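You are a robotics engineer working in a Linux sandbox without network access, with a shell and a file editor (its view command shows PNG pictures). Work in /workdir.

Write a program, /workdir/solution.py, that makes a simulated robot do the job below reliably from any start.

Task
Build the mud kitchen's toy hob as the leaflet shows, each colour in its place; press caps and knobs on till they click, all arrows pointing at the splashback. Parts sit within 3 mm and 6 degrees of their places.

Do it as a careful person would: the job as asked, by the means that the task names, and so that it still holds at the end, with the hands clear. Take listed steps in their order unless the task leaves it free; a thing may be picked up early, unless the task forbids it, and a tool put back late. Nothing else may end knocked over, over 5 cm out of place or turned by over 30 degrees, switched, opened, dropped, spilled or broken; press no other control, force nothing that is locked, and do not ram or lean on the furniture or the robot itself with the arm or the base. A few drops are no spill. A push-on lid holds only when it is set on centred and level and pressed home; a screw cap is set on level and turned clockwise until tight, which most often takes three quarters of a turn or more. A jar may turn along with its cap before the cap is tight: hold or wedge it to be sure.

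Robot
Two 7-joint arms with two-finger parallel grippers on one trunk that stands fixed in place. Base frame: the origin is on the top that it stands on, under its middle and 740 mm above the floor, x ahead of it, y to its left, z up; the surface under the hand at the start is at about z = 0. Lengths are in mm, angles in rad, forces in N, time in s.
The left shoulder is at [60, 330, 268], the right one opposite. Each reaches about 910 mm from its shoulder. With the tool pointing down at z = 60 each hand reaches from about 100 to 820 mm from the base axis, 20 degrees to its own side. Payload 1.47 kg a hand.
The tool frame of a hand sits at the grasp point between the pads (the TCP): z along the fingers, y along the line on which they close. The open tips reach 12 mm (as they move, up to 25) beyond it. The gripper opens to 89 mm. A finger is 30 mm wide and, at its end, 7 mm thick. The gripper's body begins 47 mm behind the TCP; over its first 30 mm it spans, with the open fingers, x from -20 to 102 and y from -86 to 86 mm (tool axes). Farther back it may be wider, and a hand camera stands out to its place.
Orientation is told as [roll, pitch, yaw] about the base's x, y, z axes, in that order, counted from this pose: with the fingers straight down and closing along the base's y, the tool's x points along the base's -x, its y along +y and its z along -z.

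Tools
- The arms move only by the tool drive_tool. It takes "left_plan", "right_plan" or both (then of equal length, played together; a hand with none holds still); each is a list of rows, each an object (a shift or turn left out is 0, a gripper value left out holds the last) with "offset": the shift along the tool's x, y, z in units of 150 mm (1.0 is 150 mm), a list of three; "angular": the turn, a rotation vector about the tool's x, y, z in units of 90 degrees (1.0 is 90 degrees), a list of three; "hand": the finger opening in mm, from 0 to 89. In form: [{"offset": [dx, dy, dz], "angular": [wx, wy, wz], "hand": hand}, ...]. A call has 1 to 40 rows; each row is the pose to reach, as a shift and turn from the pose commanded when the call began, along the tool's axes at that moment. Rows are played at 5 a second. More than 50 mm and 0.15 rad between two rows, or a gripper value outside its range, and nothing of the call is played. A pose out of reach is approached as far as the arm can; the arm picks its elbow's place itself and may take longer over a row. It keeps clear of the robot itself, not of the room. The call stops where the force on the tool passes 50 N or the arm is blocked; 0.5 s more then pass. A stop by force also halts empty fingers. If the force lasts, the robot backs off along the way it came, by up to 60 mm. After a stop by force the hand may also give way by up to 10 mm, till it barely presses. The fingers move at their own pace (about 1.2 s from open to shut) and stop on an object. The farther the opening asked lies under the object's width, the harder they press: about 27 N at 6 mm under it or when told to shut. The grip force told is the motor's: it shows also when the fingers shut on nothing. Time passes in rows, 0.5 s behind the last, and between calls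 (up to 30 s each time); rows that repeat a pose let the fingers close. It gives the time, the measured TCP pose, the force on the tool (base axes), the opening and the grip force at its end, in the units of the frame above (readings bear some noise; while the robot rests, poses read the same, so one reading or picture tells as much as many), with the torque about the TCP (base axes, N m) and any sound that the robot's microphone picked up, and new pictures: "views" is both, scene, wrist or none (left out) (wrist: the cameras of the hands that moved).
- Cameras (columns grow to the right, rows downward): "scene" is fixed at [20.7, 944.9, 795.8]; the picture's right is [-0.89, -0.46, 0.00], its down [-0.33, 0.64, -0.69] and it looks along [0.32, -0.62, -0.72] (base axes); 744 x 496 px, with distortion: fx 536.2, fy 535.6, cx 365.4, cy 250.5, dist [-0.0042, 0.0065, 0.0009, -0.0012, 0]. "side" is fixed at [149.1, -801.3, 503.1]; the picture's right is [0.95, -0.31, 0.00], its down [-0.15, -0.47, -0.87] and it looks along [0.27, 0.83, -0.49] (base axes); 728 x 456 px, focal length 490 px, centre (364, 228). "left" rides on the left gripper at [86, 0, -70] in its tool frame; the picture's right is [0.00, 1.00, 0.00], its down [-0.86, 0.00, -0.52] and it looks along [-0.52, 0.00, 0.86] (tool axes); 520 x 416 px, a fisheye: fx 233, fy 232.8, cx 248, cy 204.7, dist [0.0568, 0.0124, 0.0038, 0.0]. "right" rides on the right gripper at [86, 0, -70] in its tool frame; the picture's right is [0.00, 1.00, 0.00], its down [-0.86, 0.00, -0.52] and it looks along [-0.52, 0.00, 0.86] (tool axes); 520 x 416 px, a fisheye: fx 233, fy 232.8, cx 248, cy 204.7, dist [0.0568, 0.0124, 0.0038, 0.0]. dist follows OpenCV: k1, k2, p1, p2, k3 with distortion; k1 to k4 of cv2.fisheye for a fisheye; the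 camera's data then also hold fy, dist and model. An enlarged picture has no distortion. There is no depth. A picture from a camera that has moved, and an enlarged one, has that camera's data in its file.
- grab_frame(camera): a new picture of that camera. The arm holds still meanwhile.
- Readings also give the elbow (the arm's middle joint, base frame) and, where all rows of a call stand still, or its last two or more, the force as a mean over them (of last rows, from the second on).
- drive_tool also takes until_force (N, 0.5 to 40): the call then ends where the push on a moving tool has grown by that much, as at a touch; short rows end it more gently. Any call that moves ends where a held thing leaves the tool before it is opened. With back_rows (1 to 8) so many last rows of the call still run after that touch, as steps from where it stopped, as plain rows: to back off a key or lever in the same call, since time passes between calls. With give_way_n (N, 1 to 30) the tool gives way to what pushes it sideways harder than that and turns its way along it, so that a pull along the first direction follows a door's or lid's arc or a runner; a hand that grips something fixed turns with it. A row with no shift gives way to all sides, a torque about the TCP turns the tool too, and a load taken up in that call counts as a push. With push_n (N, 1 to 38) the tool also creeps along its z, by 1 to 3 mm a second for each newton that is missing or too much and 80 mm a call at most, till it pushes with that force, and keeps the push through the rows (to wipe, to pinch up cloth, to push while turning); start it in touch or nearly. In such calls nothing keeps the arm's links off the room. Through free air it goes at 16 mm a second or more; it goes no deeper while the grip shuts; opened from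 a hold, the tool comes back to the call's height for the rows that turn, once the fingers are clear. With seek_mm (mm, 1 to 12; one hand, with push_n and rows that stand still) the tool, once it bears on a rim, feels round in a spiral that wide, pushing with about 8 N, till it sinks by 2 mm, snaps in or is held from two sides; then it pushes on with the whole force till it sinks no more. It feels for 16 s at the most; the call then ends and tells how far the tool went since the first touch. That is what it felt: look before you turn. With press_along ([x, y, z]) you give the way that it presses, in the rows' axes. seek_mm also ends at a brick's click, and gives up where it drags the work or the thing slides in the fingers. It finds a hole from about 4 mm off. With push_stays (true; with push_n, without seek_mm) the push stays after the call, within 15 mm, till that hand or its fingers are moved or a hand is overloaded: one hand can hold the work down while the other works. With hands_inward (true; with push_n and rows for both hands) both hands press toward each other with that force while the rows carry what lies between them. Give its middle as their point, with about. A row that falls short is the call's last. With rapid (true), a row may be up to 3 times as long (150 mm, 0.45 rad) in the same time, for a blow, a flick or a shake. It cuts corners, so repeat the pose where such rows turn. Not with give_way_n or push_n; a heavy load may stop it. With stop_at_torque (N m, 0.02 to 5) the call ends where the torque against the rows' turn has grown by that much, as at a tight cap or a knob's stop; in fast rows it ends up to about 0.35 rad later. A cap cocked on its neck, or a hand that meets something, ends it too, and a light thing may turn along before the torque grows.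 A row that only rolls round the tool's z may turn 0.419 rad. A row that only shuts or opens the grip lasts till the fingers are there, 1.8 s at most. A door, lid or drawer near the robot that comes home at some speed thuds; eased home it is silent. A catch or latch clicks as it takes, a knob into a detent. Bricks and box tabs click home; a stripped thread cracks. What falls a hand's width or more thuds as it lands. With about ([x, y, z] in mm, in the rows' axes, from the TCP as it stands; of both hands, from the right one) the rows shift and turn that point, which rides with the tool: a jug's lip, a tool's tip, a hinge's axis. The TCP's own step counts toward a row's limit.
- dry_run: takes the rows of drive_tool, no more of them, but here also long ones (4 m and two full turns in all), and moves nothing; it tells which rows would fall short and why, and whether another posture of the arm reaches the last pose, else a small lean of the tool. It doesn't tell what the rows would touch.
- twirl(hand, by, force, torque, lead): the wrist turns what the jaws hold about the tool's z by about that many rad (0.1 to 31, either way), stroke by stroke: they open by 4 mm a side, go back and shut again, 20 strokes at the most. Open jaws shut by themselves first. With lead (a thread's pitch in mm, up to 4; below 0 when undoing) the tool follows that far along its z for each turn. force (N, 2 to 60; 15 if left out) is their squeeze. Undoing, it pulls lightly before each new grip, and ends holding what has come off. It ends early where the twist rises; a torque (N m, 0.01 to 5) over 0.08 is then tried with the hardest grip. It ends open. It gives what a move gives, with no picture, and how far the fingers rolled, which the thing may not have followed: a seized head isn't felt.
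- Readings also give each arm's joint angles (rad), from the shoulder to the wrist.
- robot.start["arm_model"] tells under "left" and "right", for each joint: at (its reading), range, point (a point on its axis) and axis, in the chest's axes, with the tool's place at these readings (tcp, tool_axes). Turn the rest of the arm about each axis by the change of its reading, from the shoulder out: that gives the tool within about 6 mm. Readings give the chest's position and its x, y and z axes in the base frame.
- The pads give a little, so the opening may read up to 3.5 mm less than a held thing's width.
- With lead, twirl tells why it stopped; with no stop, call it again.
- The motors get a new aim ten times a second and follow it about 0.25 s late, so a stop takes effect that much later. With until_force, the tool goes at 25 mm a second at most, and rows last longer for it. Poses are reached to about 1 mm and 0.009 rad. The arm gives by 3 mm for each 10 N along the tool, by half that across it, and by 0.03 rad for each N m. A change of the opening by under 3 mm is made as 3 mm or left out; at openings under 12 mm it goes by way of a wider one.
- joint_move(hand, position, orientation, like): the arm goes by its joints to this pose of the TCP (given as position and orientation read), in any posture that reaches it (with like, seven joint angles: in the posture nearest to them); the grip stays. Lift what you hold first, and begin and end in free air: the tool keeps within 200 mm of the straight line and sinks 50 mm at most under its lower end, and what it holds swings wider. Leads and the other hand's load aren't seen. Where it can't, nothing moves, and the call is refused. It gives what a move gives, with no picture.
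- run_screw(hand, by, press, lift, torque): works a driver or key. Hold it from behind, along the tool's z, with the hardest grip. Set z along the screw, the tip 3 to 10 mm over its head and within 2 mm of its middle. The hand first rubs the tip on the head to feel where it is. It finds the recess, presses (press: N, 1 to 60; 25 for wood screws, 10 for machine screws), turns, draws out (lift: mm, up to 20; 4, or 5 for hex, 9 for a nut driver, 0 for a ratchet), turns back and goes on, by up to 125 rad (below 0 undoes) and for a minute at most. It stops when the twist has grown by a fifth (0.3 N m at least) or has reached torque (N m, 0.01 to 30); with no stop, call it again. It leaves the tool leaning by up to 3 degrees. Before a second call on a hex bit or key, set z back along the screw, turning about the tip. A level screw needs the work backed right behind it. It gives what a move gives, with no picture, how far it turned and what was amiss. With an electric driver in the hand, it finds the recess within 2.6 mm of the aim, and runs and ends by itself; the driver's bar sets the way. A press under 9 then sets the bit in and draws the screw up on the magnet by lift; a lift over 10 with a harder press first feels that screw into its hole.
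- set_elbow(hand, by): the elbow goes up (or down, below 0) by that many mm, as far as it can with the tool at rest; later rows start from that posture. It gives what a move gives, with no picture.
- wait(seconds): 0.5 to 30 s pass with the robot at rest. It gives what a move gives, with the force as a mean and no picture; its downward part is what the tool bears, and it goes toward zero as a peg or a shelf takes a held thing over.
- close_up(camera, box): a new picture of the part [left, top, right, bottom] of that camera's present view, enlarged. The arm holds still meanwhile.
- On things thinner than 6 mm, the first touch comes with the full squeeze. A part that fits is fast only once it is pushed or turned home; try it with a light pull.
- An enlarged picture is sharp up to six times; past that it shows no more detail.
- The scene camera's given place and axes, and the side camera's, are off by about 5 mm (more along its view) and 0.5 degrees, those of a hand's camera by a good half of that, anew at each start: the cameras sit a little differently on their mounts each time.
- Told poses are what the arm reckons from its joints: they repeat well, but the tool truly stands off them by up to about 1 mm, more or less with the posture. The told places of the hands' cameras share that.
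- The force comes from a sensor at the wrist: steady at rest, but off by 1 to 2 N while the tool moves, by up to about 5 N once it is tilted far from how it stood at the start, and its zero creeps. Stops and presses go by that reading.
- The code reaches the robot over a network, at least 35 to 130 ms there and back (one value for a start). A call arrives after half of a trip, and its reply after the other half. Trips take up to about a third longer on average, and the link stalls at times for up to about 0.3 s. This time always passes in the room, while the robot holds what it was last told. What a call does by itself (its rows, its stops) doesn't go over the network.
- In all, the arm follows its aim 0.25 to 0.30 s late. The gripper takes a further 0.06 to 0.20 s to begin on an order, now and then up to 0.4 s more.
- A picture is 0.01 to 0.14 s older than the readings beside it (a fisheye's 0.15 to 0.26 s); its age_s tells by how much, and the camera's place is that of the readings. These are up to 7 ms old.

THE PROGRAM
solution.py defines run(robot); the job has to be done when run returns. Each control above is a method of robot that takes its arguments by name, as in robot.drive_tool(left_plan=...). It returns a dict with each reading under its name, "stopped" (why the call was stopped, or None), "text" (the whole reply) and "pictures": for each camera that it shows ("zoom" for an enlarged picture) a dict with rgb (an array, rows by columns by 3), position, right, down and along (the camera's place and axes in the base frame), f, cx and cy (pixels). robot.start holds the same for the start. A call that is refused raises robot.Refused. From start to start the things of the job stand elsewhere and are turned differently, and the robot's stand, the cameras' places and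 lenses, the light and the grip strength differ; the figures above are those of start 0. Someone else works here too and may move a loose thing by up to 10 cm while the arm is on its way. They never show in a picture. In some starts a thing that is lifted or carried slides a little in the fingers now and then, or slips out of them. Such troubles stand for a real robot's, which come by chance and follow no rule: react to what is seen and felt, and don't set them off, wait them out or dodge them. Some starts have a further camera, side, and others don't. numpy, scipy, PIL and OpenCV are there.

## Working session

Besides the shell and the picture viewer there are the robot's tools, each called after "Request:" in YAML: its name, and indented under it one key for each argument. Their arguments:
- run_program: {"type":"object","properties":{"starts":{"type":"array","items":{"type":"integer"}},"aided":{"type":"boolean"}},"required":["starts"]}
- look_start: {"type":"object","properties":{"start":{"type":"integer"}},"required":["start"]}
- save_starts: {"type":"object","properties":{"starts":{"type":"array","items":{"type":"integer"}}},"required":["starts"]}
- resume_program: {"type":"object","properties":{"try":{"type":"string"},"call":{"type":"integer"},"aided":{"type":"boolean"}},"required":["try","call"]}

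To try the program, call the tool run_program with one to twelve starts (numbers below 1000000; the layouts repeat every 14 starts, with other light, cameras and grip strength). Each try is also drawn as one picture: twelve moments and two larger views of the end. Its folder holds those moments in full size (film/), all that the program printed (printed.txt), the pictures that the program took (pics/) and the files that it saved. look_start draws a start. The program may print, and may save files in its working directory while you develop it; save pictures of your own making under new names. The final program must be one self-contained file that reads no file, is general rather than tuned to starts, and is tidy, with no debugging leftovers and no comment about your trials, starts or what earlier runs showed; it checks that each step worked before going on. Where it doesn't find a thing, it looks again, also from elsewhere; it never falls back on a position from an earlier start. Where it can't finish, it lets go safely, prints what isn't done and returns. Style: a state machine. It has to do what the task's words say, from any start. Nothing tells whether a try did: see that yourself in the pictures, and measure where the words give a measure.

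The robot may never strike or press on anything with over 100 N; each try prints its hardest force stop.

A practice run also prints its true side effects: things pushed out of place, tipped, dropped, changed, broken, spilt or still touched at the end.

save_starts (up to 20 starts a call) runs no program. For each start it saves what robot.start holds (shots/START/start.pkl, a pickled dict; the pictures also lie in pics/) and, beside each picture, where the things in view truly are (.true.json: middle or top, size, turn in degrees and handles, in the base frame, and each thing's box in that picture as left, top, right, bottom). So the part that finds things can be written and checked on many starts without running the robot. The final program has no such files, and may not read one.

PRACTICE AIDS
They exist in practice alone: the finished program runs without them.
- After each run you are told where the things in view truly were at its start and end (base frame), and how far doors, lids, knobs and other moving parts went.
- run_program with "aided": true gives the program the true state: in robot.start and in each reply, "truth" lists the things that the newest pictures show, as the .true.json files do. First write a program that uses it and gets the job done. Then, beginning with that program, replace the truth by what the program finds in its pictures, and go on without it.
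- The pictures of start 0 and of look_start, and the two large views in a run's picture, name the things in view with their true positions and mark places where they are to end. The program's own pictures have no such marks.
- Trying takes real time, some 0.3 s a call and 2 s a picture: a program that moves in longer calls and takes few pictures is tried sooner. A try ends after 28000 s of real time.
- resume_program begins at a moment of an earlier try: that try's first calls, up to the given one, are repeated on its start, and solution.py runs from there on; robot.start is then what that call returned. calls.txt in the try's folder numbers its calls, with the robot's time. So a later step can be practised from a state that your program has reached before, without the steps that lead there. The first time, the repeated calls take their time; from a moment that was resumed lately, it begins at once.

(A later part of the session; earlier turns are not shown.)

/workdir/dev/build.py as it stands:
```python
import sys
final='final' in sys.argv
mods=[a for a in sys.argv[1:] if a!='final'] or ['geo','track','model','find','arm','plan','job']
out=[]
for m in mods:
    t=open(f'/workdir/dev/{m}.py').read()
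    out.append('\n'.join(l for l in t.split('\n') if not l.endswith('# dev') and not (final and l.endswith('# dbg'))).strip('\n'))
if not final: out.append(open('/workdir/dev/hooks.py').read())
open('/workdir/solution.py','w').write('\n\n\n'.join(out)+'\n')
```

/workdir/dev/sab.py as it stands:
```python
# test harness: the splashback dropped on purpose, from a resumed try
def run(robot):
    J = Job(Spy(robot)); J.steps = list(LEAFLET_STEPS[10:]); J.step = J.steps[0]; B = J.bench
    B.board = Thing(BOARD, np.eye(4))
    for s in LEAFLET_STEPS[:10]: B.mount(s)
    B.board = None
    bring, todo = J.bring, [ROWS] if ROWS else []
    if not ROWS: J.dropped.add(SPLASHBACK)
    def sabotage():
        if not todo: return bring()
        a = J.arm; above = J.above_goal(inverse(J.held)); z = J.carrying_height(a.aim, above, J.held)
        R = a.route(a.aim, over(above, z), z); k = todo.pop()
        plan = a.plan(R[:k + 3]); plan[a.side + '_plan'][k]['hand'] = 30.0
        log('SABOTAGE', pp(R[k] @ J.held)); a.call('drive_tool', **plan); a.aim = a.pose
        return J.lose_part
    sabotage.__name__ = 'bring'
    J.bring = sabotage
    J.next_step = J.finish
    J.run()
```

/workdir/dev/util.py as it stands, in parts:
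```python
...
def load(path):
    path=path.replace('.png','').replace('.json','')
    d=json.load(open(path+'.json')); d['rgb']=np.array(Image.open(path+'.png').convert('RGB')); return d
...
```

```bash
cd /workdir && cat dev/model.py dev/find.py dev/hooks.py
```

```text
from track import *  # dev
# ---------------------------------------------------------------- the kit and the robot

BOARD_TOP = 34.0
BURNERS = {"red": (-31, 78), "blue": (61, 78), "yellow": (61, -78), "green": (-31, -78)}
SPINDLES = {"red": (-113, 108), "blue": (-113, 36), "yellow": (-113, -36), "green": (-113, -108)}
RING_RADII = {"red": 29.0, "blue": 24.0, "yellow": 29.0, "green": 24.0}


def chamfered(paint, radius, bottom, top, chamfer, x=0.0, y=0.0):
    return turned(paint, [(radius, bottom), (radius, top - chamfer), (radius - chamfer, top)], x, y)


def hole(radius, z, x, y):
    return turned("hole", [(radius, z - 0.01), (radius, z)], x, y, sunk=3.0, sides=24)


def disc(paint, radius, height, bevel=(0.75, 0.75)):
    return [turned(paint, [(radius - 1, 0), (radius, 1), (radius, height - bevel[1]),
                           (radius - bevel[0], height)], sides=48)]


def board_solids():
    """Its x runs from the spindles to the slot."""
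    solids = [block("wood", (-145, 145), (-160, 160), (0, BOARD_TOP)),
              block("hole", (122, 135.5), (-141, 141), (BOARD_TOP - 0.01, BOARD_TOP), sunk=3.0)]
    for x, y in BURNERS.values():
        solids += [chamfered("copper", 7.9, BOARD_TOP, 48, 1.2, x, y),
                   chamfered("copper", 5.0, 48, 57.3, 2.0, x, y)]
    for x, y in SPINDLES.values():
        solids += [chamfered("steel", 5.5, BOARD_TOP, 55, 1.0, x, y),
                   chamfered("steel", 3.5, 55, 66, 1.2, x, y)]
    return solids + [hole(5.3, 33.4, x, y) for x in (-73, 103) for y in (-128, -28, 28, 128)]


def support_solids():
    """Its x runs along the middle bar."""
    solids = [block("black", (-50, 50), (-5, 5), (40, 48))]
    for a in SIGNS:
        solids += [block("black", (a * 45, a * 55), (-93, 93), (40, 48)),
                   block("black", (-50, 50), (a * 83, a * 93), (40, 48))]
        for b in SIGNS:
            solids += [block("black", (a * 14, a * 50), (b * 42, b * 50), (40, 48)),
                       turned("black", [(3.4, 0), (4.4, 1), (4.4, 40)], a * 50, b * 88, sides=16)]
    return solids


def knob_solids():
    """Its x is the way that the arrow points."""
    arrow = [(x, y, z) for z in (27.5, 27.6) for x, y in ((13.23, 0), (-2.13, 3.9), (-2.13, -3.9))]
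    return [*disc("black", 15.45, 12.05, (0.5, 0.5)), rounded("black", (-15, 15), (-6, 6), (8, 27.3), 2),
            Solid("white", arrow, sunk=1.0)]


def panel_solids():
    return [rounded("white", (-145, 145), (-24, 24), (0, 12), 0.85),
            *(hole(6.2, 11.0, y, 0) for _, y in SPINDLES.values())]


def splashback_solids():
    return [rounded("teal", (-140, 140), (-6, 6), (0, 70), 1.2)]


def holder_solids():
    return [block("oak", (-60, 60), (a * 6.5, a * 22), (0, 18)) for a in SIGNS]


def leaflet_solids():
    """It leans back along its x."""
    return [Solid("white", [(x, b * 210, z) for b in SIGNS
                            for x, z in ((-75, 7), (-72, 5), (73, 264), (76, 262))])]


FINGER_TIPS = ((0, 12, 20, 32, 41, 48, 58, 70, 89),
               (24.6, 25.1, 25.0, 24.6, 23.9, 23.2, 21.6, 18.9, 12.4))
CAMERA_IN_TOOL = np.array([[0, -0.8557, -0.5175, 86], [1, 0, 0, 0],
                           [0, -0.5175, 0.8557, -70], [0, 0, 0, 1]])


def tip_length(gap):
    return float(np.interp(gap, *FINGER_TIPS))


def gripper_solids(gap, margin=0.0):
    """Fingers, links and palm in the tool's frame."""
    tip, half, m = tip_length(gap), gap / 2, margin
    solids = [block("robot", (-22, 31), (-52, 52), (-150, -45))]
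    for s in SIGNS:
        link = ((half - 4, tip - 43), (half + 16, tip - 40),
                (half + 52 - gap / 9, tip - 66 - gap / 5), (half - 12, -70))
        solids += [block("robot", (-15 - m, 15 + m), (s * (half - m), s * (half + 7 + m)), (tip - 43, tip + m)),
                   block("robot", (-10 - m, 10 + m), (s * half, s * (half + 13 + m)), (tip - 45, tip - 11)),
                   Solid("robot", [(x, s * y, z) for x in (-14 - m, 14 + m) for y, z in link])]
    return solids


def wrist_solids():
    """The camera, its bracket, the box opposite and the wrist, in the tool's frame."""
    return [block("robot", (70, 104), (-18, 18), (-105, -67)),
            block("robot", (30, 90), (-12, 12), (-135, -100)),
            block("robot", (-52, -22), (-18, 18), (-115, -72)),
            turned("robot", [(48, -290), (48, -150)], sides=8)]


def trunk_solids(shoulders):
    """The arms' columns and the mast between them, in the base frame."""
    solids = [turned("robot", [(55, 0), (55, 75)], -8, 0, sides=12),
              block("robot", (-115, 55), (-45, 45), (75, 105)),
              block("robot", (-115, 15), (-22, 22), (105, 400))]
    for x, y, z in shoulders:
        solids += [turned("robot", [(65, 0), (65, 10)], x, y, sides=16),
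                   turned("robot", [(48, 10), (48, 155)], x, y, sides=16),
                   turned("robot", [(75, 155), (75, z + 50)], x, y, sides=12)]
    return solids


ANY_WAY = tuple(np.radians(np.arange(0, 360, 10)))
EITHER_WAY = (0.0, np.pi)
ON_ITS_SIDE, ON_ITS_END, UPSIDE_DOWN = (np.pi / 2, 0, 0), (0, np.pi / 2, 0), (np.pi, 0, 0)


@dataclass
class Hold:
    """A way to take a part. Unturned, the fingers close along its y."""
    width: float
    faces: tuple                    # the heights between which the pads may lie
    turns: tuple = (0.0,)
    steady: bool = True             # whether the part can't turn wrong between the pads


@dataclass(eq=False)
class Kind:
    """A sort of thing. Its own heights count from its foot."""
    name: str
    solids: list
    waist: float                    # height at which its outline is looked for
    holds: tuple = ()
    count: int = 1
    doubts: tuple = (0.0,)          # turns that its outline leaves open
    spins: tuple = (0.0,)           # turns that leave it the same
    rest: float = 0.0               # how high its foot is while it waits on the table,
    entry: float = 0.0              # as it meets its peg or hole,
    seat: float = 0.0               # and when it is home
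    clicks: bool = False
    shuffles: tuple = (0.0,)        # shifts along its x between the tries to lower it
    falls: tuple = ()               # rotation vectors to the other ways in which it can lie

    @property
    def is_round(self):
        return self.spins is ANY_WAY

    @property
    def height(self):
        return max(solid.points[:, 2].max() for solid in self.solids)

    @cached_property
    def lies(self):
        """Each way in which it can lie as a kind of its own, with its own pose in that kind's frame."""
        ways = [(self, np.eye(4))]
        for rotvec in self.falls:
            body = Body(self.solids, frame(rotvec=rotvec))
            pose = flat(*-body.middle[:2], -body.bottom) @ body.pose
            ways.append((Kind(self.name, [solid.moved(pose) for solid in self.solids], body.middle[2] - body.bottom,
                              count=self.count, doubts=EITHER_WAY if body.extent > 50 else ANY_WAY[::4]), pose))
        return ways


class Thing(Body):
    def __init__(self, kind, pose):
        super().__init__(kind.solids, pose)
        self.kind = kind


BOARD = Kind("board", board_solids(), 30, doubts=ANY_WAY[::9])
LEAFLET = Kind("leaflet", leaflet_solids(), 20, doubts=EITHER_WAY)
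RINGS = {colour: Kind(colour + " ring", disc(colour, radius, 13.3), 10, (Hold(2 * radius, (2.5, 13)),),
                      spins=ANY_WAY, entry=57.3, seat=34, falls=(ON_ITS_SIDE,))
         for colour, radius in RING_RADII.items()}
CAP = Kind("cap", disc("black", 19.05, 14.25, (2, 2.8)), 10, (Hold(38, (3, 12)),),
           count=4, spins=ANY_WAY, entry=57.3, seat=47, clicks=True, falls=(ON_ITS_SIDE, UPSIDE_DOWN))
SUPPORT = Kind("pan support", support_solids(), 44, (Hold(10, (33, 48)),),
               count=2, spins=EITHER_WAY, entry=34, seat=24.5)
SPLASHBACK = Kind("splashback", splashback_solids(), 44, (Hold(12, (40, 70)),),
                  spins=EITHER_WAY, rest=6, entry=34, seat=20, shuffles=(7, -14, 7), falls=(ON_ITS_SIDE,))
PANEL = Kind("knob panel", panel_solids(), 10, (Hold(48, (2.5, 12)),),
             spins=EITHER_WAY, entry=66, seat=34)
COLLARS = {colour: Kind(colour + " collar", disc(colour, 20.5, 8.15), 10, (Hold(41, (2.2, 8)),),
                        spins=ANY_WAY, entry=66, seat=46, falls=(ON_ITS_SIDE,))
           for colour in SPINDLES}
KNOB = Kind("knob", knob_solids(), 10, (Hold(12, (14, 27), EITHER_WAY), Hold(31, (3, 12), ANY_WAY, steady=False)),
            count=4, entry=66, seat=54.5, clicks=True, falls=((2.12, 0, 0), ON_ITS_END, UPSIDE_DOWN))


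@dataclass(eq=False)
class Step:
    """One part to go on, and its place on the board."""
    kind: Kind
    x: float
    y: float
    yaw: float = 0.0

    @property
    def pose(self):
        return flat(self.x, self.y, self.kind.seat, self.yaw)


LEAFLET_STEPS = [
    *(Step(RINGS[colour], *place) for colour, place in BURNERS.items()),
    *(Step(CAP, *place) for place in BURNERS.values()),
    *(Step(SUPPORT, 15, y, np.pi / 2) for y in (78, -78)),
    Step(SPLASHBACK, 128.7, 0, np.pi / 2),
    Step(PANEL, -113, 0, np.pi / 2),
    *(Step(COLLARS[colour], *place) for colour, place in SPINDLES.items()),
    *(Step(KNOB, *place) for place in SPINDLES.values()),
]
from model import *  # dev
# ---------------------------------------------------------------- finding things

ON_TABLE = (20, 20, 0, 0, 0, 0.3)       # how freely a thing that lies flat may shift and turn in a fit
ANYHOW = (20, 20, 10, 0.3, 0.3, 0.3)    # and one that may lie on something
AS_SEEN = (3, 3, 1, 0.02, 0.02, 0.1)    # and such a one once it has been seen from close by
BORNE_OUT = 0.5                         # the share of its contour that shows a thing to be there


class Chart:
    """Views laid over each other as a map of level planes."""

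    def __init__(self, views, low, high, cell):
        self.views, self.cell = views, cell
        self.xs, self.ys = (np.arange(a, b, cell) for a, b in zip(low, high))
        self.layers = {}

    def layer(self, z):
        """For each view the cells that it covers, how well it sees them, and their tones."""
        pieces = []
        for view in self.views:
            rows, columns = (np.nonzero(np.abs(axis - at) < 1.1 * view.eye[2])[0]
                             for axis, at in zip((self.xs, self.ys), view.eye))
            if len(rows) and len(columns):
                cells = np.meshgrid(self.xs[rows], self.ys[columns], [z], indexing="ij")
                points = np.concatenate(cells, -1)
                pixels = view.project(points)
                steepness = np.maximum(unit(view.eye - points)[..., 2] - 0.65, 0)
                pieces.append((np.s_[rows[0]:rows[-1] + 1, columns[0]:columns[-1] + 1],
                               view.shows(pixels) * steepness ** 2, tone(sample(view.rgb, pixels), view.backdrop)))
        return pieces

    def paint(self, paint, z):
        if z not in self.layers:
            self.layers[z] = self.layer(z)
        total = np.zeros((len(self.xs), len(self.ys)), np.float32)
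        weights = np.full_like(total, 1e-3)
        for window, weight, tones in self.layers[z]:
            total[window] += weight * likeness(paint, *tones)
            weights[window] += weight
        return total / weights

    def stencil(self, body, border):
        """Positive on the body as seen from above, negative in a border round it."""
        half = int((body.extent + border) / self.cell) + 2
        inside = np.zeros((2 * half + 1,) * 2, np.uint8)
        for solid in body.solids:
            corners = (carry(body.pose, solid.points)[:, 1::-1] / self.cell + half) * 16
            cv2.fillConvexPoly(inside, cv2.convexHull(corners.astype(np.int32)), 1, shift=4)
        around = (cv2.distanceTransform(1 - inside, cv2.DIST_L2, 3) <= border / self.cell) & (inside == 0)
        return (inside / inside.sum() - around / around.sum()).astype(np.float32)

    def matches(self, solids, z, yaws, count, border):
        """The count places (x, y, yaw) where the plane at z looks most like the solids, with scores."""
        paint = self.paint(solids[0].paint, z)
        best, best_yaw = np.full(paint.shape, -1, np.float32), np.zeros(paint.shape)
        for yaw in yaws:
            stencil = self.stencil(Body(solids, flat(0, 0, 0, yaw)), border)
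            score = cv2.filter2D(paint, -1, stencil, borderType=cv2.BORDER_CONSTANT)
            best_yaw[score > best] = yaw
            best = np.maximum(best, score)
        found, apart = [], min(Body(solids, None).extent + 10, 70)
        for _ in range(count):
            row, column = np.unravel_index(best.argmax(), best.shape)
            found.append((best[row, column], self.xs[row], self.ys[column], best_yaw[row, column]))
            cv2.circle(best, (int(column), int(row)), int(apart / self.cell), -1, -1)
        return found


def table_colour(views):
    """The colour that these views give the table, taken from the strip in front of the arms' columns."""
    strip = np.concatenate(np.meshgrid(np.arange(100, 200, 8), np.arange(-330, 330, 8), [0]), -1)
    colours = np.concatenate([sample(view.rgb, pixels)[(view.shows(pixels) > 0.9) & steep] for view in views
                              for pixels, steep in [(view.project(strip), unit(view.eye - strip)[..., 2] > 0.6)]])
    return np.median(colours, 0) if len(colours) else views[0].table


def best_views(views, place, count):
    """The views that show a place from nearest and most steeply."""
    def merit(view):
        shown = view.shows(view.project(place[None, None]))[0, 0]
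        return (shown + 0.1) * unit(view.eye - place)[2] ** 2 / np.linalg.norm(view.eye - place)
    return sorted(views, key=merit, reverse=True)[:count]


def read_arrow(knob, views):
    """A knob's pose, turned to where its white arrow points."""
    arrow = knob.solids[-1]
    chart = Chart(views, knob.place[:2] - 24, knob.place[:2] + 24, 0.5)
    (_, x, y, yaw), = chart.matches([arrow], knob.place[2] + arrow.middle[2],
                                    np.arange(0, 2 * np.pi, 0.1), 1, border=3.0)
    pose = flat(x, y, knob.place[2], yaw)
    return pose if apart(pose, knob.pose) < 8 else knob.pose


def size_up(thing, views, others, sigmas):
    """Fits a roughly placed thing to the views that show it best, and rates it."""
    views = best_views(views, thing.place, 3)
    if thing.kind is KNOB:
        thing.pose = read_arrow(thing, views)
    return fit(thing, views, others, sigmas, (20, 10, 5, 3, 2) if thing.extent > 50 else (6, 4, 3, 2))


def candidates(chart, kind, others, ground=0.0, sigmas=ON_TABLE, count=None):
    """Things of a kind where the chart suggests them, each with its rating and the chart's score."""
    extent = Body(kind.solids, None).extent
    solids = [solid for solid in kind.solids if not solid.sunk
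              and solid.points[:, 2].min() <= kind.waist <= solid.points[:, 2].max() + 3]
    yaws = np.arange(0, np.pi, 10 / extent) if extent > 50 else [0.0]
    known = [other for other in others if other.solids[0].paint == solids[0].paint and other.extent < 50]
    matches = chart.matches(solids, ground + kind.waist, yaws, 3 * kind.count + len(known), max(8, extent / 6))
    matches = [(score, x, y, yaw) for score, x, y, yaw in matches
               if score > 0.15 and all(apart(flat(x, y), other.pose) > 20 for other in known)]
    things = [(score, Thing(kind, flat(x, y, ground + kind.rest, yaw + turn)))
              for score, x, y, yaw in matches[:count or 3 * kind.count] for turn in kind.doubts]
    return [(size_up(thing, chart.views, others, sigmas), score, thing) for score, thing in things]


def fallen(chart, kind, others, ground, sigmas, count):
    """Candidates in every way that the kind can lie, on or against something of that height."""
    props = cKDTree(np.concatenate([body.skin for body in others]))
    return [(rating, score, Thing(kind, thing.pose @ pose)) for lie, pose in kind.lies
            for rating, score, thing in candidates(chart, lie, others, ground, sigmas, count)
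            if abs(thing.bottom) < 8 or props.query(thing.skin)[0].min() < 10]


def choose(rated, wanted, taken=()):
    """The best-rated things that don't lie in each other, as many of each kind as are wanted."""
    def clash(thing, other):
        twins, way = thing.kind is other.kind, thing.middle - other.middle
        return ((twins or abs(thing.bottom - other.bottom) < 5)
                and np.linalg.norm(way[:2]) < (60 if twins and thing.extent > 50 else 22))

    chosen = []
    for rating, _, thing in sorted(rated, key=lambda entry: -entry[0] - 0.3 * entry[1]):
        needed = sum(other.kind is thing.kind for other in chosen) < wanted.count(thing.kind)
        if rating > BORNE_OUT and needed and not any(clash(thing, other) for other in (*chosen, *taken)):
            chosen.append(thing)
            thing.q = rating  # dbg
    return chosen


def calibrate(board, views):
    """How the views' camera sits on its mount, from the board seen from several sides, or None."""
    sigmas = np.array([4, 4, 4, 0.008, 0.008, 0.008, 20, 20, 0.1])
    change, start = np.zeros(9), board.pose

    def unpack(by):
        return frame(by[:3], by[3:6]), start @ flat(by[6], by[7], 0, by[8])

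    def misses(by):
        mount, pose = unpack(by)
        return np.concatenate([edges.misses(pose, edges.view.told @ mount) for edges in found])

    for reach in (12, 6, 3, 1.5, 1, 1):
        mount, board.pose = unpack(change)
        for view in views:
            view.pose = view.told @ mount
        found = [Edges(view, board, [], reach) for view in views]
        if not all(len(edges.local) for edges in found):
            return None
        change = robust_solve(misses, change, sigmas, np.concatenate([edges.weights for edges in found]),
                              max(reach / 2, 0.6))
    log('calibration', [round(edges.agree(board.pose).mean(), 2) for edges in found])  # dbg
    return mount if min(edges.agree(board.pose).mean() for edges in found) > 0.4 else None


class Bench:
    """What is known of the things on the table."""

    def __init__(self, shoulders):
        self.trunk = Body(trunk_solids(shoulders), np.eye(4))
        self.board = self.leaflet = self.holder = None
        self.hob = BOARD        # the board with all that is on it by now
        self.loose, self.done = [], []
        self.blanks = []        # places where a closer look didn't show the part that was expected

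    def mount(self, step):
        self.done.append(step)
        self.hob = replace(self.hob, solids=self.hob.solids + [solid.moved(step.pose) for solid in step.kind.solids])
        self.board, self.blanks = Thing(self.hob, self.board.pose), []

    def others(self, *but):
        known = (self.board, self.leaflet, self.holder, self.trunk, *self.loose)
        return [body for body in known if body not in (None, *but)]

    def refuted(self, thing):
        return sum(np.linalg.norm(thing.middle - blank) < 25 for blank in self.blanks)

    def find_board(self, views):
        rated = candidates(Chart(views, (50, -700), (800, 700), 4), self.hob, [])
        rating, _, best = max(rated, key=lambda entry: entry[0], default=(0, 0, None))
        log('find board', sorted([round(r[0], 2) for r in rated])[-4:], best and pp(best.pose))  # dbg
        if rating > 0.35:
            self.board = best
        return rating > 0.35

    def find_parts(self, views, steps):
        """Looks for the leaflet and the parts of the steps, and tells whether all of them show."""
        y, wanted = self.board.place[1], [step.kind for step in steps]
        chart = Chart(views, (-110, y - 620), (800, y + 620), 2)
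        self.leaflet = next(iter(choose(candidates(chart, LEAFLET, [self.board]), [LEAFLET])), self.leaflet)
        mounted = [Thing(step.kind, self.board.pose @ step.pose) for step in self.done]
        fixed = [self.board, self.trunk, *mounted]
        rated = [entry for kind in dict.fromkeys(wanted) for entry in candidates(chart, kind, fixed)]
        self.loose = choose(rated, wanted, mounted)
        kind = wanted[0]
        if sum(part.kind is kind for part in self.loose) < wanted.count(kind):
            for ground in (0, 14, BOARD_TOP, 50, 70):
                rated += [(rating - 0.15 * self.refuted(thing), score, thing)
                          for rating, score, thing in fallen(chart, kind, fixed + self.loose, ground, ANYHOW, 3)]
            self.loose = choose(rated, wanted, mounted)
        for part in self.loose:
            self.note(part)
            log(part.kind.name, pp(part.pose), part.q)  # dbg
        return self.leaflet is not None and len(self.loose) == len(wanted)

    def make_out(self, part, views):
        """Tells from close views which way a part lies, rather flat on the table than not, and whether it shows."""
        others, reach = self.others(part), part.extent + 40
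        chart = Chart(views, part.middle[:2] - reach, part.middle[:2] + reach, 1 + (reach > 100))
        ground, trials = max(part.bottom, 0), []
        for sigmas, z, handicap in ((ON_TABLE, 0, 0), (ANYHOW, ground, 0.15)):
            for *_, thing in fallen(chart, part.kind, others, z, sigmas, 1):
                rating = fit(thing, views, others, sigmas, CLOSE_IN[1:], flat(*thing.middle))
                trials.append((rating - handicap - (thing.bottom < -2.5), thing))
        log('make out', sorted({(round(r, 2), int(np.degrees(tilt_of(t.pose))), round(t.bottom)) for r, t in trials})[::-1][:12])  # dbg
        rating, best = max(trials, key=lambda trial: trial[0], default=(0, part))
        if rating > BORNE_OUT - 0.15:
            part.pose = best.pose
        return rating > BORNE_OUT - 0.15

    def note(self, part):
        """The holder is where the splashback stands in it."""
        if part.kind is SPLASHBACK and part.place[2] == SPLASHBACK.rest:
            self.holder = Body(holder_solids(), level(part.pose, 0))

    def free_spots(self, part):
        """Poses in which a part could be set down on the table, the nearest to the board first."""
        taken = cKDTree(np.concatenate([body.skin[:, :2] for body in self.others(part)]))
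        footprint = Body(part.solids, np.eye(4)).skin
        spots = [flat(x, self.board.place[1] + y, 0, yaw) for x in range(200, 560, 30) for y in range(-450, 451, 30)
                 for yaw in ((0,) if part.kind.is_round else ANY_WAY[::9])]
        return sorted((spot for spot in spots if taken.query(carry(spot, footprint)[:, :2])[0].min() > 30),
                      key=lambda spot: apart(spot, self.board.pose))
import sys, pickle, time
np.set_printoptions(precision=2, suppress=True, linewidth=200, legacy="1.25")
LOG = open('log.txt', 'w', buffering=1)
def log(*a):
    print(*[round(float(x), 2) if isinstance(x, (float, np.floating)) else x for x in a], file=LOG)
def pp(p): return '(%.1f %.1f %.1f|%.1f %.1f %.1f)' % (*p[:3, 3], *np.degrees(Rotation.from_matrix(p[:3, :3]).as_euler('xyz')))
class Spy:
    def __init__(self, robot): self.robot, self.start, self.n, self.t0 = robot, robot.start, 0, time.time()
    def __getattr__(self, name):
        f = getattr(self.robot, name)
        if name == 'Refused': return f
        def call(**k):
            r = f(**k); self.n += 1
            if name in ('grab_frame', 'close_up'): return r
            side = k.get('hand') or ('left' if 'left_plan' in k else 'right')
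            if name == 'dry_run': log('   #%d dry' % self.n, r['text'][:150]); return r
            extra = {a: b for a, b in r.items() if not a.startswith(('left', 'right', 'chest')) and a not in ('text', 'pictures', 'time', 'stopped', 'truth')}
            opts = {a: b for a, b in k.items() if a in ('until_force', 'push_n', 'seek_mm', 'give_way_n')}
            log('   #%d t%.0f/%.0f %s %s n%d' % (self.n, r['time'], time.time() - self.t0, name[:5], side[0], len(k.get(side + '_plan', ()))), opts or '', r[side + '_position'], 'F', r[side + '_contact_force'], 'g', r[side + '_finger_gap'], r[side + '_finger_force'],
                'J', np.array(r[side + '_joint angles'])[[2, 4, 6]], (r['stopped'] or '')[:75], extra or '')
            for l in r['text'].split('\n'):
                if 'short' in l or 'sound' in l or 'seek' in l: log('      ', l[:300])
            return r
        return call
_run = run
def run(robot):
    _run(Spy(robot))

FITS = []
_fit = fit
def fit(body, views, others, sigmas, reaches, axes=None):
    before = body.pose
    rating = _fit(body, views, others, sigmas, reaches, axes)
    who = sys._getframe(1).f_code.co_name
    if who == 'refit': who = sys._getframe(2).f_code.co_name
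    if who != 'size_up':
        name = lambda b: getattr(getattr(b, 'kind', None), 'name', None)
        FITS.append(dict(who=who, kind=name(body), before=before, pose=body.pose, rating=rating, sigmas=sigmas, axes=axes, reaches=reaches,
                         views=[(v.number, v.pose, v.hand[0].pose, v.gap) for v in views], others=[(name(b), b.pose) for b in others if name(b)]))
        pickle.dump(FITS, open('fits.pkl', 'wb'))
    return rating
_view_of = Arm.view_of
def view_of(self, picture):
    v = _view_of(self, picture); self.robot.pics = v.number = getattr(self.robot, '__dict__').get('pics', 0) + 1; v.gap = self.read('finger_gap')
    return v
Arm.view_of = view_of
```

```bash
cd /workdir && python3 dev/build.py && echo "ROWS=4" >> solution.py && cat dev/sab.py >> solution.py && cat sum.sh sl.sh brief.sh && cat dev/ed.py
```

```text
#!/bin/bash
# summary of runs: sum.sh NNN
for d in /workdir/runs/$1_*; do L=$d/log.txt
python3 - $L <<'P'
import sys,re,numpy as np
L=open(sys.argv[1]).read().split('\n'); name=''; out=[]; q={}
for i,l in enumerate(L):
    w=l.split()
    if l.startswith('#####'): name=l[6:l.index('(')].strip()
    if l.startswith('!!!!'): out.append(f'{i+1}:{name}: {l[5:]}')
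    if 'seek_mm' in l: out.append(f"{i+1}:{name} seek {re.search(r'touch.: (.[^]]*.)',l).group(1) if 'touch' in l else l[-80:]}")
    if l.startswith('pressed'): q.setdefault('press',[]).append(w[1][0]+re.findall(r'(-?[\d.]+) *\]',l)[0].split('.')[0])
    if l.startswith(('look','board','check','in hand')):
        k=w[0]; r=float(w[2] if k=='in' else w[1]); q.setdefault(k,[]).append(r)
        v=[float(x) for x in re.findall(r'-?\d+\.\d',l[l.rindex('('):])]
        if k=='in' and (max(map(abs,v[:3]))>2.5 or max(map(abs,v[3:]))>2.5): out.append(f'{i+1}:{name} slid {l[8:]}')
        if k=='check' and (max(map(abs,v[:3]))>2.2 or max(map(abs,v[3:5]))>2.5 or name=='knob' and abs(v[5])>2): out.append(f'{i+1}:{name} {l}')
    if l.startswith('plan') and int(w[-1])>3: out.append(f'{i+1}:{name} {l}')
    if 'short' in l and 'dry' not in l: out.append(f'{i+1}:{name} {l.strip()[:90]}')
t=[l for l in L if re.match(r' +#\d+ t',l)][-1].split()[1]
print(sys.argv[1].split('/')[-2],t,'min ratings',{k:min(v) for k,v in q.items() if k!='press'},'press',*q.get('press',[]))
print('  '+'\n  '.join(out[:25]))
P
done
#!/bin/bash
# short log lines
sed -E "s/ J \[[^]]*\] / /; s/stopped in row [0-9]+ \([a-z]+ hand\): the (.{12})[^{]*/STOP \1 /; s/'stopped in row.*//; s/ t[0-9]+\/[0-9]+ / /; s/^ +//" | grep -v "^==" | cut -c1-${1:-150}
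#!/bin/bash
# high-level lines of a log
grep -E "^(SABOT|make out|!!!!|#####|plan|spot|look|check|pressed|refused)|short by" $1 | grep -v " dry " | cut -c1-${2:-125}
def sub(f,a,b,n=1):
    f='/workdir/dev/'+f+'.py'
    t=open(f).read(); assert t.count(a)>=1,(f,a); open(f,'w').write(t.replace(a,b) if n==0 else t.replace(a,b,n))
```

Request:
resume_program:
  try: "031_start425"
  call: 370
  aided: true

```text
start 425: the program ran to its end; ended at 870 s after 175 calls; force stops 0; side effects: none; picture: runs/032_start425/film.png
truly, at the start (base frame, mm): toy hob board middle [356.0, 208.0, 33.0], turned -91.0 degrees; red burner ring middle [475.0, -20.0, 7.0], turned 93.0 degrees; blue burner ring middle [146.0, 235.0, 7.0], turned -99.0 degrees; yellow burner ring middle [409.0, 440.0, 7.0], turned -78.0 degrees; green burner ring middle [134.0, 85.0, 7.0], turned 97.0 degrees; black pan support middle [413.0, 580.0, 24.0], turned -88.0 degrees; black pan support middle [496.0, -154.0, 24.0], turned -73.0 degrees; white knob panel middle [220.0, 721.0, 6.0], turned 7.0 degrees; red knob collar middle [136.0, -21.0, 4.0], turned -91.0 degrees; blue knob collar middle [100.0, 621.0, 4.0], turned 180.0 degrees; yellow knob collar middle [43.0, 471.0, 4.0], turned -112.0 degrees; green knob collar middle [181.0, -191.0, 4.0], turned 53.0 degrees; teal splashback middle [379.0, -292.0, 41.0], turned -6.0 degrees; black burner cap middle [229.0, 446.0, 7.0], turned 54.0 degrees; black burner cap middle [248.0, -24.0, 7.0], turned -41.0 degrees; black burner cap middle [403.0, -9.0, 7.0], turned -24.0 degrees
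truly, at the end (base frame, mm): toy hob board middle [356.0, 208.0, 33.0], turned -91.0 degrees; red burner ring middle [327.0, 286.0, 41.0], turned 124.0 degrees; blue burner ring middle [419.0, 285.0, 41.0], turned -57.0 degrees; yellow burner ring middle [416.0, 128.0, 41.0], turned -130.0 degrees; green burner ring middle [324.0, 130.0, 41.0], turned 145.0 degrees; black pan support middle [373.0, 285.0, 49.0], turned 89.0 degrees; black pan support middle [370.0, 129.0, 49.0], turned -91.0 degrees; white knob panel middle [220.0, 721.0, 6.0], turned 7.0 degrees; red knob collar middle [136.0, -21.0, 4.0], turned -91.0 degrees; blue knob collar middle [100.0, 621.0, 4.0], turned 180.0 degrees; yellow knob collar middle [43.0, 471.0, 4.0], turned -112.0 degrees; green knob collar middle [181.0, -191.0, 4.0], turned 53.0 degrees; teal splashback middle [486.0, 205.0, 55.0], turned 89.0 degrees; black burner cap middle [327.0, 286.0, 54.0], turned 4.0 degrees; black burner cap middle [324.0, 130.0, 56.0], turned -22.0 degrees; black burner cap middle [416.0, 128.0, 54.0], turned -1.0 degrees
splashback: it slipped out of the fingers
Not done: 1 x splashback not on; 1 x knob panel not on; 1 x red collar not on; 1 x blue collar not on; 1 x yellow collar not on; 1 x green collar not on; 4 x knob not on.
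```

```bash
cd /workdir && ./brief.sh runs/032_start425/log.txt | head -40; grep splashback runs/032_start425/log.txt | head
```

```text
##### splashback (378.1 -292.9 6.0|0.0 0.0 173.7)
plan right lean -12.0 turns -13.16 37.64 2.61 0
look 0.98 (377.4 -292.8 6.0|0.0 0.0 173.7) (0.8 0.0 0.0|0.0 0.0 -0.0)
SABOTAGE (364.5 -271.8 87.7|0.2 -0.1 -179.0)
!!!! it slipped out of the fingers
##### splashback (360.0 -291.3 6.0|0.0 0.0 174.8)
make out [(0.83, 0, 6), (0.72, 0, 6), (0.19, 89, 0), (0.14, 71, 7), (0.13, 69, 5)]
plan right lean -12.0 turns -13.29 37.71 2.74 0
look 0.98 (359.3 -291.4 6.0|0.0 0.0 174.3) (0.8 0.3 0.0|0.0 0.0 -0.0)
check 0.96 (-0.0 -0.9 -0.8|-0.3 -0.2 179.9)
splashback (378.3 -293.3 6.0|0.0 0.0 173.8) 0.71
splashback (378.1 -292.9 6.0|0.0 0.0 173.7) 0.83
##### splashback (378.1 -292.9 6.0|0.0 0.0 173.7)
splashback (359.9 -292.4 6.0|0.0 0.0 174.5) 0.66
splashback (360.0 -291.3 6.0|0.0 0.0 174.8) 0.57
##### splashback (360.0 -291.3 6.0|0.0 0.0 174.8)
```

```bash
cd /workdir && python3 dev/build.py && echo "ROWS=8" >> solution.py && cat dev/sab.py >> solution.py && sed -i 's/    J.next_step = J.finish/    J.next_step = J.finish; J.choose_spot = J.finish/' solution.py
```

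```text
(no output)
```

Request:
resume_program:
  try: "031_start425"
  call: 370
  aided: false

```text
start 425: the program ran to its end; ended at 850 s after 171 calls; force stops 0; side effects: none; picture: runs/033_start425/film.png
truly, at the start (base frame, mm): toy hob board middle [356.0, 208.0, 33.0], turned -91.0 degrees; red burner ring middle [475.0, -20.0, 7.0], turned 93.0 degrees; blue burner ring middle [146.0, 235.0, 7.0], turned -99.0 degrees; yellow burner ring middle [409.0, 440.0, 7.0], turned -78.0 degrees; green burner ring middle [134.0, 85.0, 7.0], turned 97.0 degrees; black pan support middle [413.0, 580.0, 24.0], turned -88.0 degrees; black pan support middle [496.0, -154.0, 24.0], turned -73.0 degrees; white knob panel middle [220.0, 721.0, 6.0], turned 7.0 degrees; red knob collar middle [136.0, -21.0, 4.0], turned -91.0 degrees; blue knob collar middle [100.0, 621.0, 4.0], turned 180.0 degrees; yellow knob collar middle [43.0, 471.0, 4.0], turned -112.0 degrees; green knob collar middle [181.0, -191.0, 4.0], turned 53.0 degrees; teal splashback middle [379.0, -292.0, 41.0], turned -6.0 degrees; black burner cap middle [229.0, 446.0, 7.0], turned 54.0 degrees; black burner cap middle [248.0, -24.0, 7.0], turned -41.0 degrees; black burner cap middle [403.0, -9.0, 7.0], turned -24.0 degrees
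truly, at the end (base frame, mm): toy hob board middle [356.0, 208.0, 33.0], turned -91.0 degrees; red burner ring middle [327.0, 286.0, 41.0], turned 124.0 degrees; blue burner ring middle [419.0, 285.0, 41.0], turned -57.0 degrees; yellow burner ring middle [416.0, 128.0, 41.0], turned -130.0 degrees; green burner ring middle [324.0, 130.0, 41.0], turned 145.0 degrees; black pan support middle [373.0, 285.0, 49.0], turned 89.0 degrees; black pan support middle [370.0, 129.0, 49.0], turned -91.0 degrees; white knob panel middle [220.0, 721.0, 6.0], turned 7.0 degrees; red knob collar middle [136.0, -21.0, 4.0], turned -91.0 degrees; blue knob collar middle [100.0, 621.0, 4.0], turned 180.0 degrees; yellow knob collar middle [43.0, 471.0, 4.0], turned -112.0 degrees; green knob collar middle [181.0, -191.0, 4.0], turned 53.0 degrees; teal splashback middle [485.0, 206.0, 55.0], turned -91.0 degrees; black burner cap middle [327.0, 286.0, 54.0], turned 4.0 degrees; black burner cap middle [324.0, 130.0, 56.0], turned -22.0 degrees; black burner cap middle [416.0, 128.0, 54.0], turned -1.0 degrees
splashback: it slipped out of the fingers
splashback: it doesn't sit true
Not done: 1 x splashback not on; 1 x knob panel not on; 1 x red collar not on; 1 x blue collar not on; 1 x yellow collar not on; 1 x green collar not on; 4 x knob not on.
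```

```bash
cd /workdir && ./brief.sh runs/033_start425/log.txt | head -40; grep -n -A12 SABOT runs/033_start425/log.txt | ./sl.sh 130 | head -14
```

```text
##### splashback (378.2 -293.7 6.0|0.0 0.0 173.8)
plan right lean -12.0 turns -12.97 37.68 2.61 0
look 0.98 (377.5 -292.9 6.0|0.0 0.0 173.8) (0.7 -0.8 0.0|0.0 0.0 -0.0)
SABOTAGE (388.6 -179.9 87.6|0.0 0.0 -149.4)
!!!! it slipped out of the fingers
##### splashback (383.5 -197.4 6.0|0.0 0.0 24.6)
make out [(0.82, 0, 0), (0.46, 0, 6), (0.23, 130, -1), (0.14, 89, 0), (0.11, 76, -1)]
plan left lean 0.29 turns 82.94 -74.54 1.41 0
look 0.97 (385.4 -197.3 0.8|-0.0 -0.0 24.3) (0.6 -0.8 0.2|0.1 -0.3 -0.3)
check 0.91 (-5.0 0.1 8.2|-0.3 -3.0 179.9)
!!!! it doesn't sit true
plan left lean -3.02 turns -74.61 -74.68 2.06 0
look 0.8 (484.7 198.7 29.2|-0.4 -3.6 -91.3) (-0.0 0.2 1.0|-0.1 -0.6 0.0)
check 0.88 (-1.4 -0.2 0.8|0.1 -0.2 179.9)
73:SABOTAGE (388.6 -179.9 87.6|0.0 0.0 -149.4)
74-   #67 drive r n11  [398.2, -125.0, 155.2] F [0.7, -0.4, -0.3] g 30.3 0.0  {'heard': 'thud'}
75-== lose_part
76-!!!! it slipped out of the fingers
77-== survey
78-   #68 drive r n3  [393.1, -129.9, 195.4] F [0.7, -0.4, -0.2] g 30.3 0.1  
79-   #69 drive r n1  [393.1, -129.9, 195.3] F [0.5, -0.2, -0.4] g 88.8 0.2  
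80-   #70 drive r n10  [404.1, -123.8, 279.4] F [0.8, -0.3, -0.4] g 88.8 0.0  
81-   #71 joint r n0  [389.5, -557.1, 280.2] F [1.0, 0.0, -0.2] g 88.8 0.1  
82-   #72 joint r n0  [-9.6, -723.9, 279.6] F [1.0, -0.3, -0.5] g 88.8 0.0  
83-   #74 joint r n0  [208.8, -701.1, 279.9] F [0.7, -0.5, -0.1] g 88.8 0.0  
84-   #76 joint r n0  [387.5, -558.6, 280.3] F [1.3, -0.1, 0.0] g 88.8 0.1  
85-   #78 joint r n0  [459.8, -330.7, 280.2] F [0.7, -0.1, 0.0] g 88.8 0.0  
```

```bash
cd /workdir && awk '/^plan left/{f=1} f' runs/033_start425/log.txt | ./sl.sh 130 | head -48
```

```text
plan left lean 0.29 turns 82.94 -74.54 1.41 0
#115 drive l n11  [383.8, -196.6, 140.6] F [0.3, -0.4, 0.3] g 59.6 0.1  
look 0.97 (385.4 -197.3 0.8|-0.0 -0.0 24.3) (0.6 -0.8 0.2|0.1 -0.3 -0.3)
#117 drive l n5  [384.6, -197.4, 110.9] F [-0.2, -0.5, 0.3] g 24.1 0.1  
#118 drive l n11 {'until_force': 8} [384.4, -197.6, 66.0] F [-0.3, -0.5, 0.2] g 23.7 0.1  
#119 drive l n1  [384.3, -197.5, 65.9] F [-0.6, -0.1, 0.3] g 11.8 27.0  
gripped 0.93
#121 drive l n6  [384.2, -197.3, 85.3] F [-0.2, -0.1, -1.3] g 11.8 27.0  
#122 drive l n22  [441.0, 205.7, 152.3] F [-0.3, -0.1, -1.4] g 11.8 27.1  
board 0.9 (356.3 206.3 -0.4|-0.0 0.3 -1.3) [-0.01 -0.11]
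#124 drive l n6  [486.1, 204.1, 152.3] F [-0.6, -0.2, -1.2] g 11.8 27.2  
#125 drive l n10 {'until_force': 8} [486.0, 204.3, 108.8] F [-0.1, 0.1, -1.1] g 11.8 27.0  
in hand 0.74 (-0.0 -0.1 -1.3|0.0 -0.1 -0.2)
board 0.9 (356.1 206.4 0.2|-0.0 -0.0 -1.3) [-0.18 -0.05]
#127 drive l n3  [486.0, 204.5, 103.9] F [-0.4, -0.2, -1.3] g 11.8 26.8  
#128 drive l n13 {'until_force': 5} [485.8, 204.3, 99.4] F [-0.5, -0.4, 0.5] g 11.8 27.2 STOP force on the {
touch (0.4 0.7 12.7|-0.1 -0.2 0.1)
#129 drive l n2  [485.8, 204.2, 100.9] F [-0.1, -0.8, -1.4] g 11.8 27.5  
#130 drive l n7 {'until_force': 3} [485.7, 211.7, 101.3] F [0.0, -0.2, -1.7] g 11.8 26.7  
#131 drive l n11 {'until_force': 8} [485.7, 211.4, 99.5] F [-1.2, -0.2, 0.2] g 11.8 26.9 STOP force on the {
touch (-7.0 0.4 12.8|-0.1 0.1 0.0)
#132 drive l n2  [485.8, 211.4, 101.0] F [-0.3, -0.2, -1.6] g 11.8 27.1  
#133 drive l n13 {'until_force': 3} [485.5, 197.1, 100.9] F [-0.4, 0.0, -1.3] g 11.8 26.3  
#134 drive l n11 {'until_force': 8} [485.5, 196.9, 99.2] F [-0.4, 0.2, -0.4] g 11.8 26.7 STOP force on the {
touch (7.8 0.5 12.5|-0.1 -0.2 0.0)
#135 drive l n2  [485.3, 197.0, 100.8] F [-0.3, -0.3, -1.4] g 11.8 26.7  
#136 drive l n7 {'until_force': 3} [485.5, 204.0, 101.1] F [0.1, -0.1, -1.2] g 11.8 27.0  
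#137 drive l n11 {'until_force': 8} [485.7, 204.0, 98.8] F [-0.8, -0.1, -0.6] g 11.8 27.4 STOP force on the {
touch (0.9 0.5 12.1|-0.1 -0.4 0.1)
#138 drive l n3 {'push_n': 6, 'seek_mm': 4} [485.3, 205.0, 92.6] F [-0.4, 0.1, 1.4] g 11.8 26.8 stopped in row 3 (left hand): it s
#139 drive l n7 {'until_force': 5} [485.1, 205.1, 92.6] F [-0.6, -0.1, 0.6] g 11.8 27.2 STOP force on the {
touch (0.6 -0.5 6.0|-0.4 -1.0 -0.1)
#140 drive l n1  [485.0, 205.1, 92.5] F [-0.1, -0.3, 0.0] g 24.4 0.1  
#141 drive l n4  [485.2, 204.8, 117.4] F [0.0, -0.3, 0.2] g 24.4 0.0  
#142 drive l n3  [485.2, 205.4, 157.6] F [-0.7, -0.4, 0.0] g 60.3 0.1  
#143 drive l n2  [485.2, 205.3, 157.7] F [-0.4, -0.1, -0.1] g 60.3 0.1  
#145 drive l n4  [435.2, 205.7, 157.1] F [-0.2, 0.0, 0.1] g 60.3 0.0  
board 0.9 (356.0 206.4 0.2|-0.0 0.1 -1.3) [-0.32  0.01]
check 0.91 (-5.0 0.1 8.2|-0.3 -3.0 179.9)
!!!! it doesn't sit true
#147 dry every row is in reach
plan left lean -3.02 turns -74.61 -74.68 2.06 0
#148 drive l n7  [485.6, 206.2, 168.0] F [-0.8, -0.6, 0.1] g 60.3 0.0  
look 0.8 (484.7 198.7 29.2|-0.4 -3.6 -91.3) (-0.0 0.2 1.0|-0.1 -0.6 0.0)
#150 drive l n5  [485.9, 205.1, 139.2] F [-0.2, -0.1, 0.0] g 24.4 0.0  
#151 drive l n11 {'until_force': 8} [485.2, 203.1, 94.2] F [-0.2, -0.5, 0.4] g 24.4 0.1  
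#152 drive l n1  [485.2, 203.3, 94.2] F [-0.5, 0.3, 0.1] g 11.8 24.0  
gripped 0.66
```

```bash
cd /workdir/dev && grep -n -A4 "^def over\|^def raised\|^def frame\|^def flat" geo.py | head -40; python3 - <<'E'
import json,glob
seen=set()
for f in sorted(glob.glob('/workdir/runs/0[23]*/found20.pkl')):
    import pickle
    L=pickle.load(open(f,'rb'))
    s=int(f.split('start')[1].split('/')[0])%14
    if s in seen: continue
    seen.add(s); print(s,[(n,p[:2,3].round().tolist()) for n,p in L if n in('leaflet',)],end='; ')
E
```

```text
18:def frame(position=(0, 0, 0), rotvec=(0, 0, 0)):
19-    pose = np.eye(4)
20-    pose[:3, :3] = Rotation.from_rotvec(np.array(rotvec, float)).as_matrix()
21-    pose[:3, 3] = position
22-    return pose
--
25:def flat(x, y, z=0.0, yaw=0.0):
26-    return frame((x, y, z), (0, 0, yaw))
27-
28-
29-def inverse(pose):
--
45:def raised(pose, by):
46-    return flat(0, 0, by) @ pose
47-
48-
49:def over(pose, z):
50-    """The pose raised to z, if it is lower."""
51-    return raised(pose, max(z - pose[2, 3], 0))
52-
53-
6 [('leaflet', [665.0, -341.0])]; 8 [('leaflet', [680.0, 195.0])]; 0 [('leaflet', [694.0, 96.0])]; 3 [('leaflet', [689.0, 203.0])]; 4 [('leaflet', [608.0, -54.0])]; 7 [('leaflet', [666.0, -260.0])]; 10 []; 11 [('leaflet', [676.0, 167.0])]; 12 [('leaflet', [670.0, 106.0])]; 13 [('leaflet', [645.0, 165.0])]; 5 [('leaflet', [617.0, 228.0])]; 9 [('leaflet', [664.0, 69.0])]; 
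```

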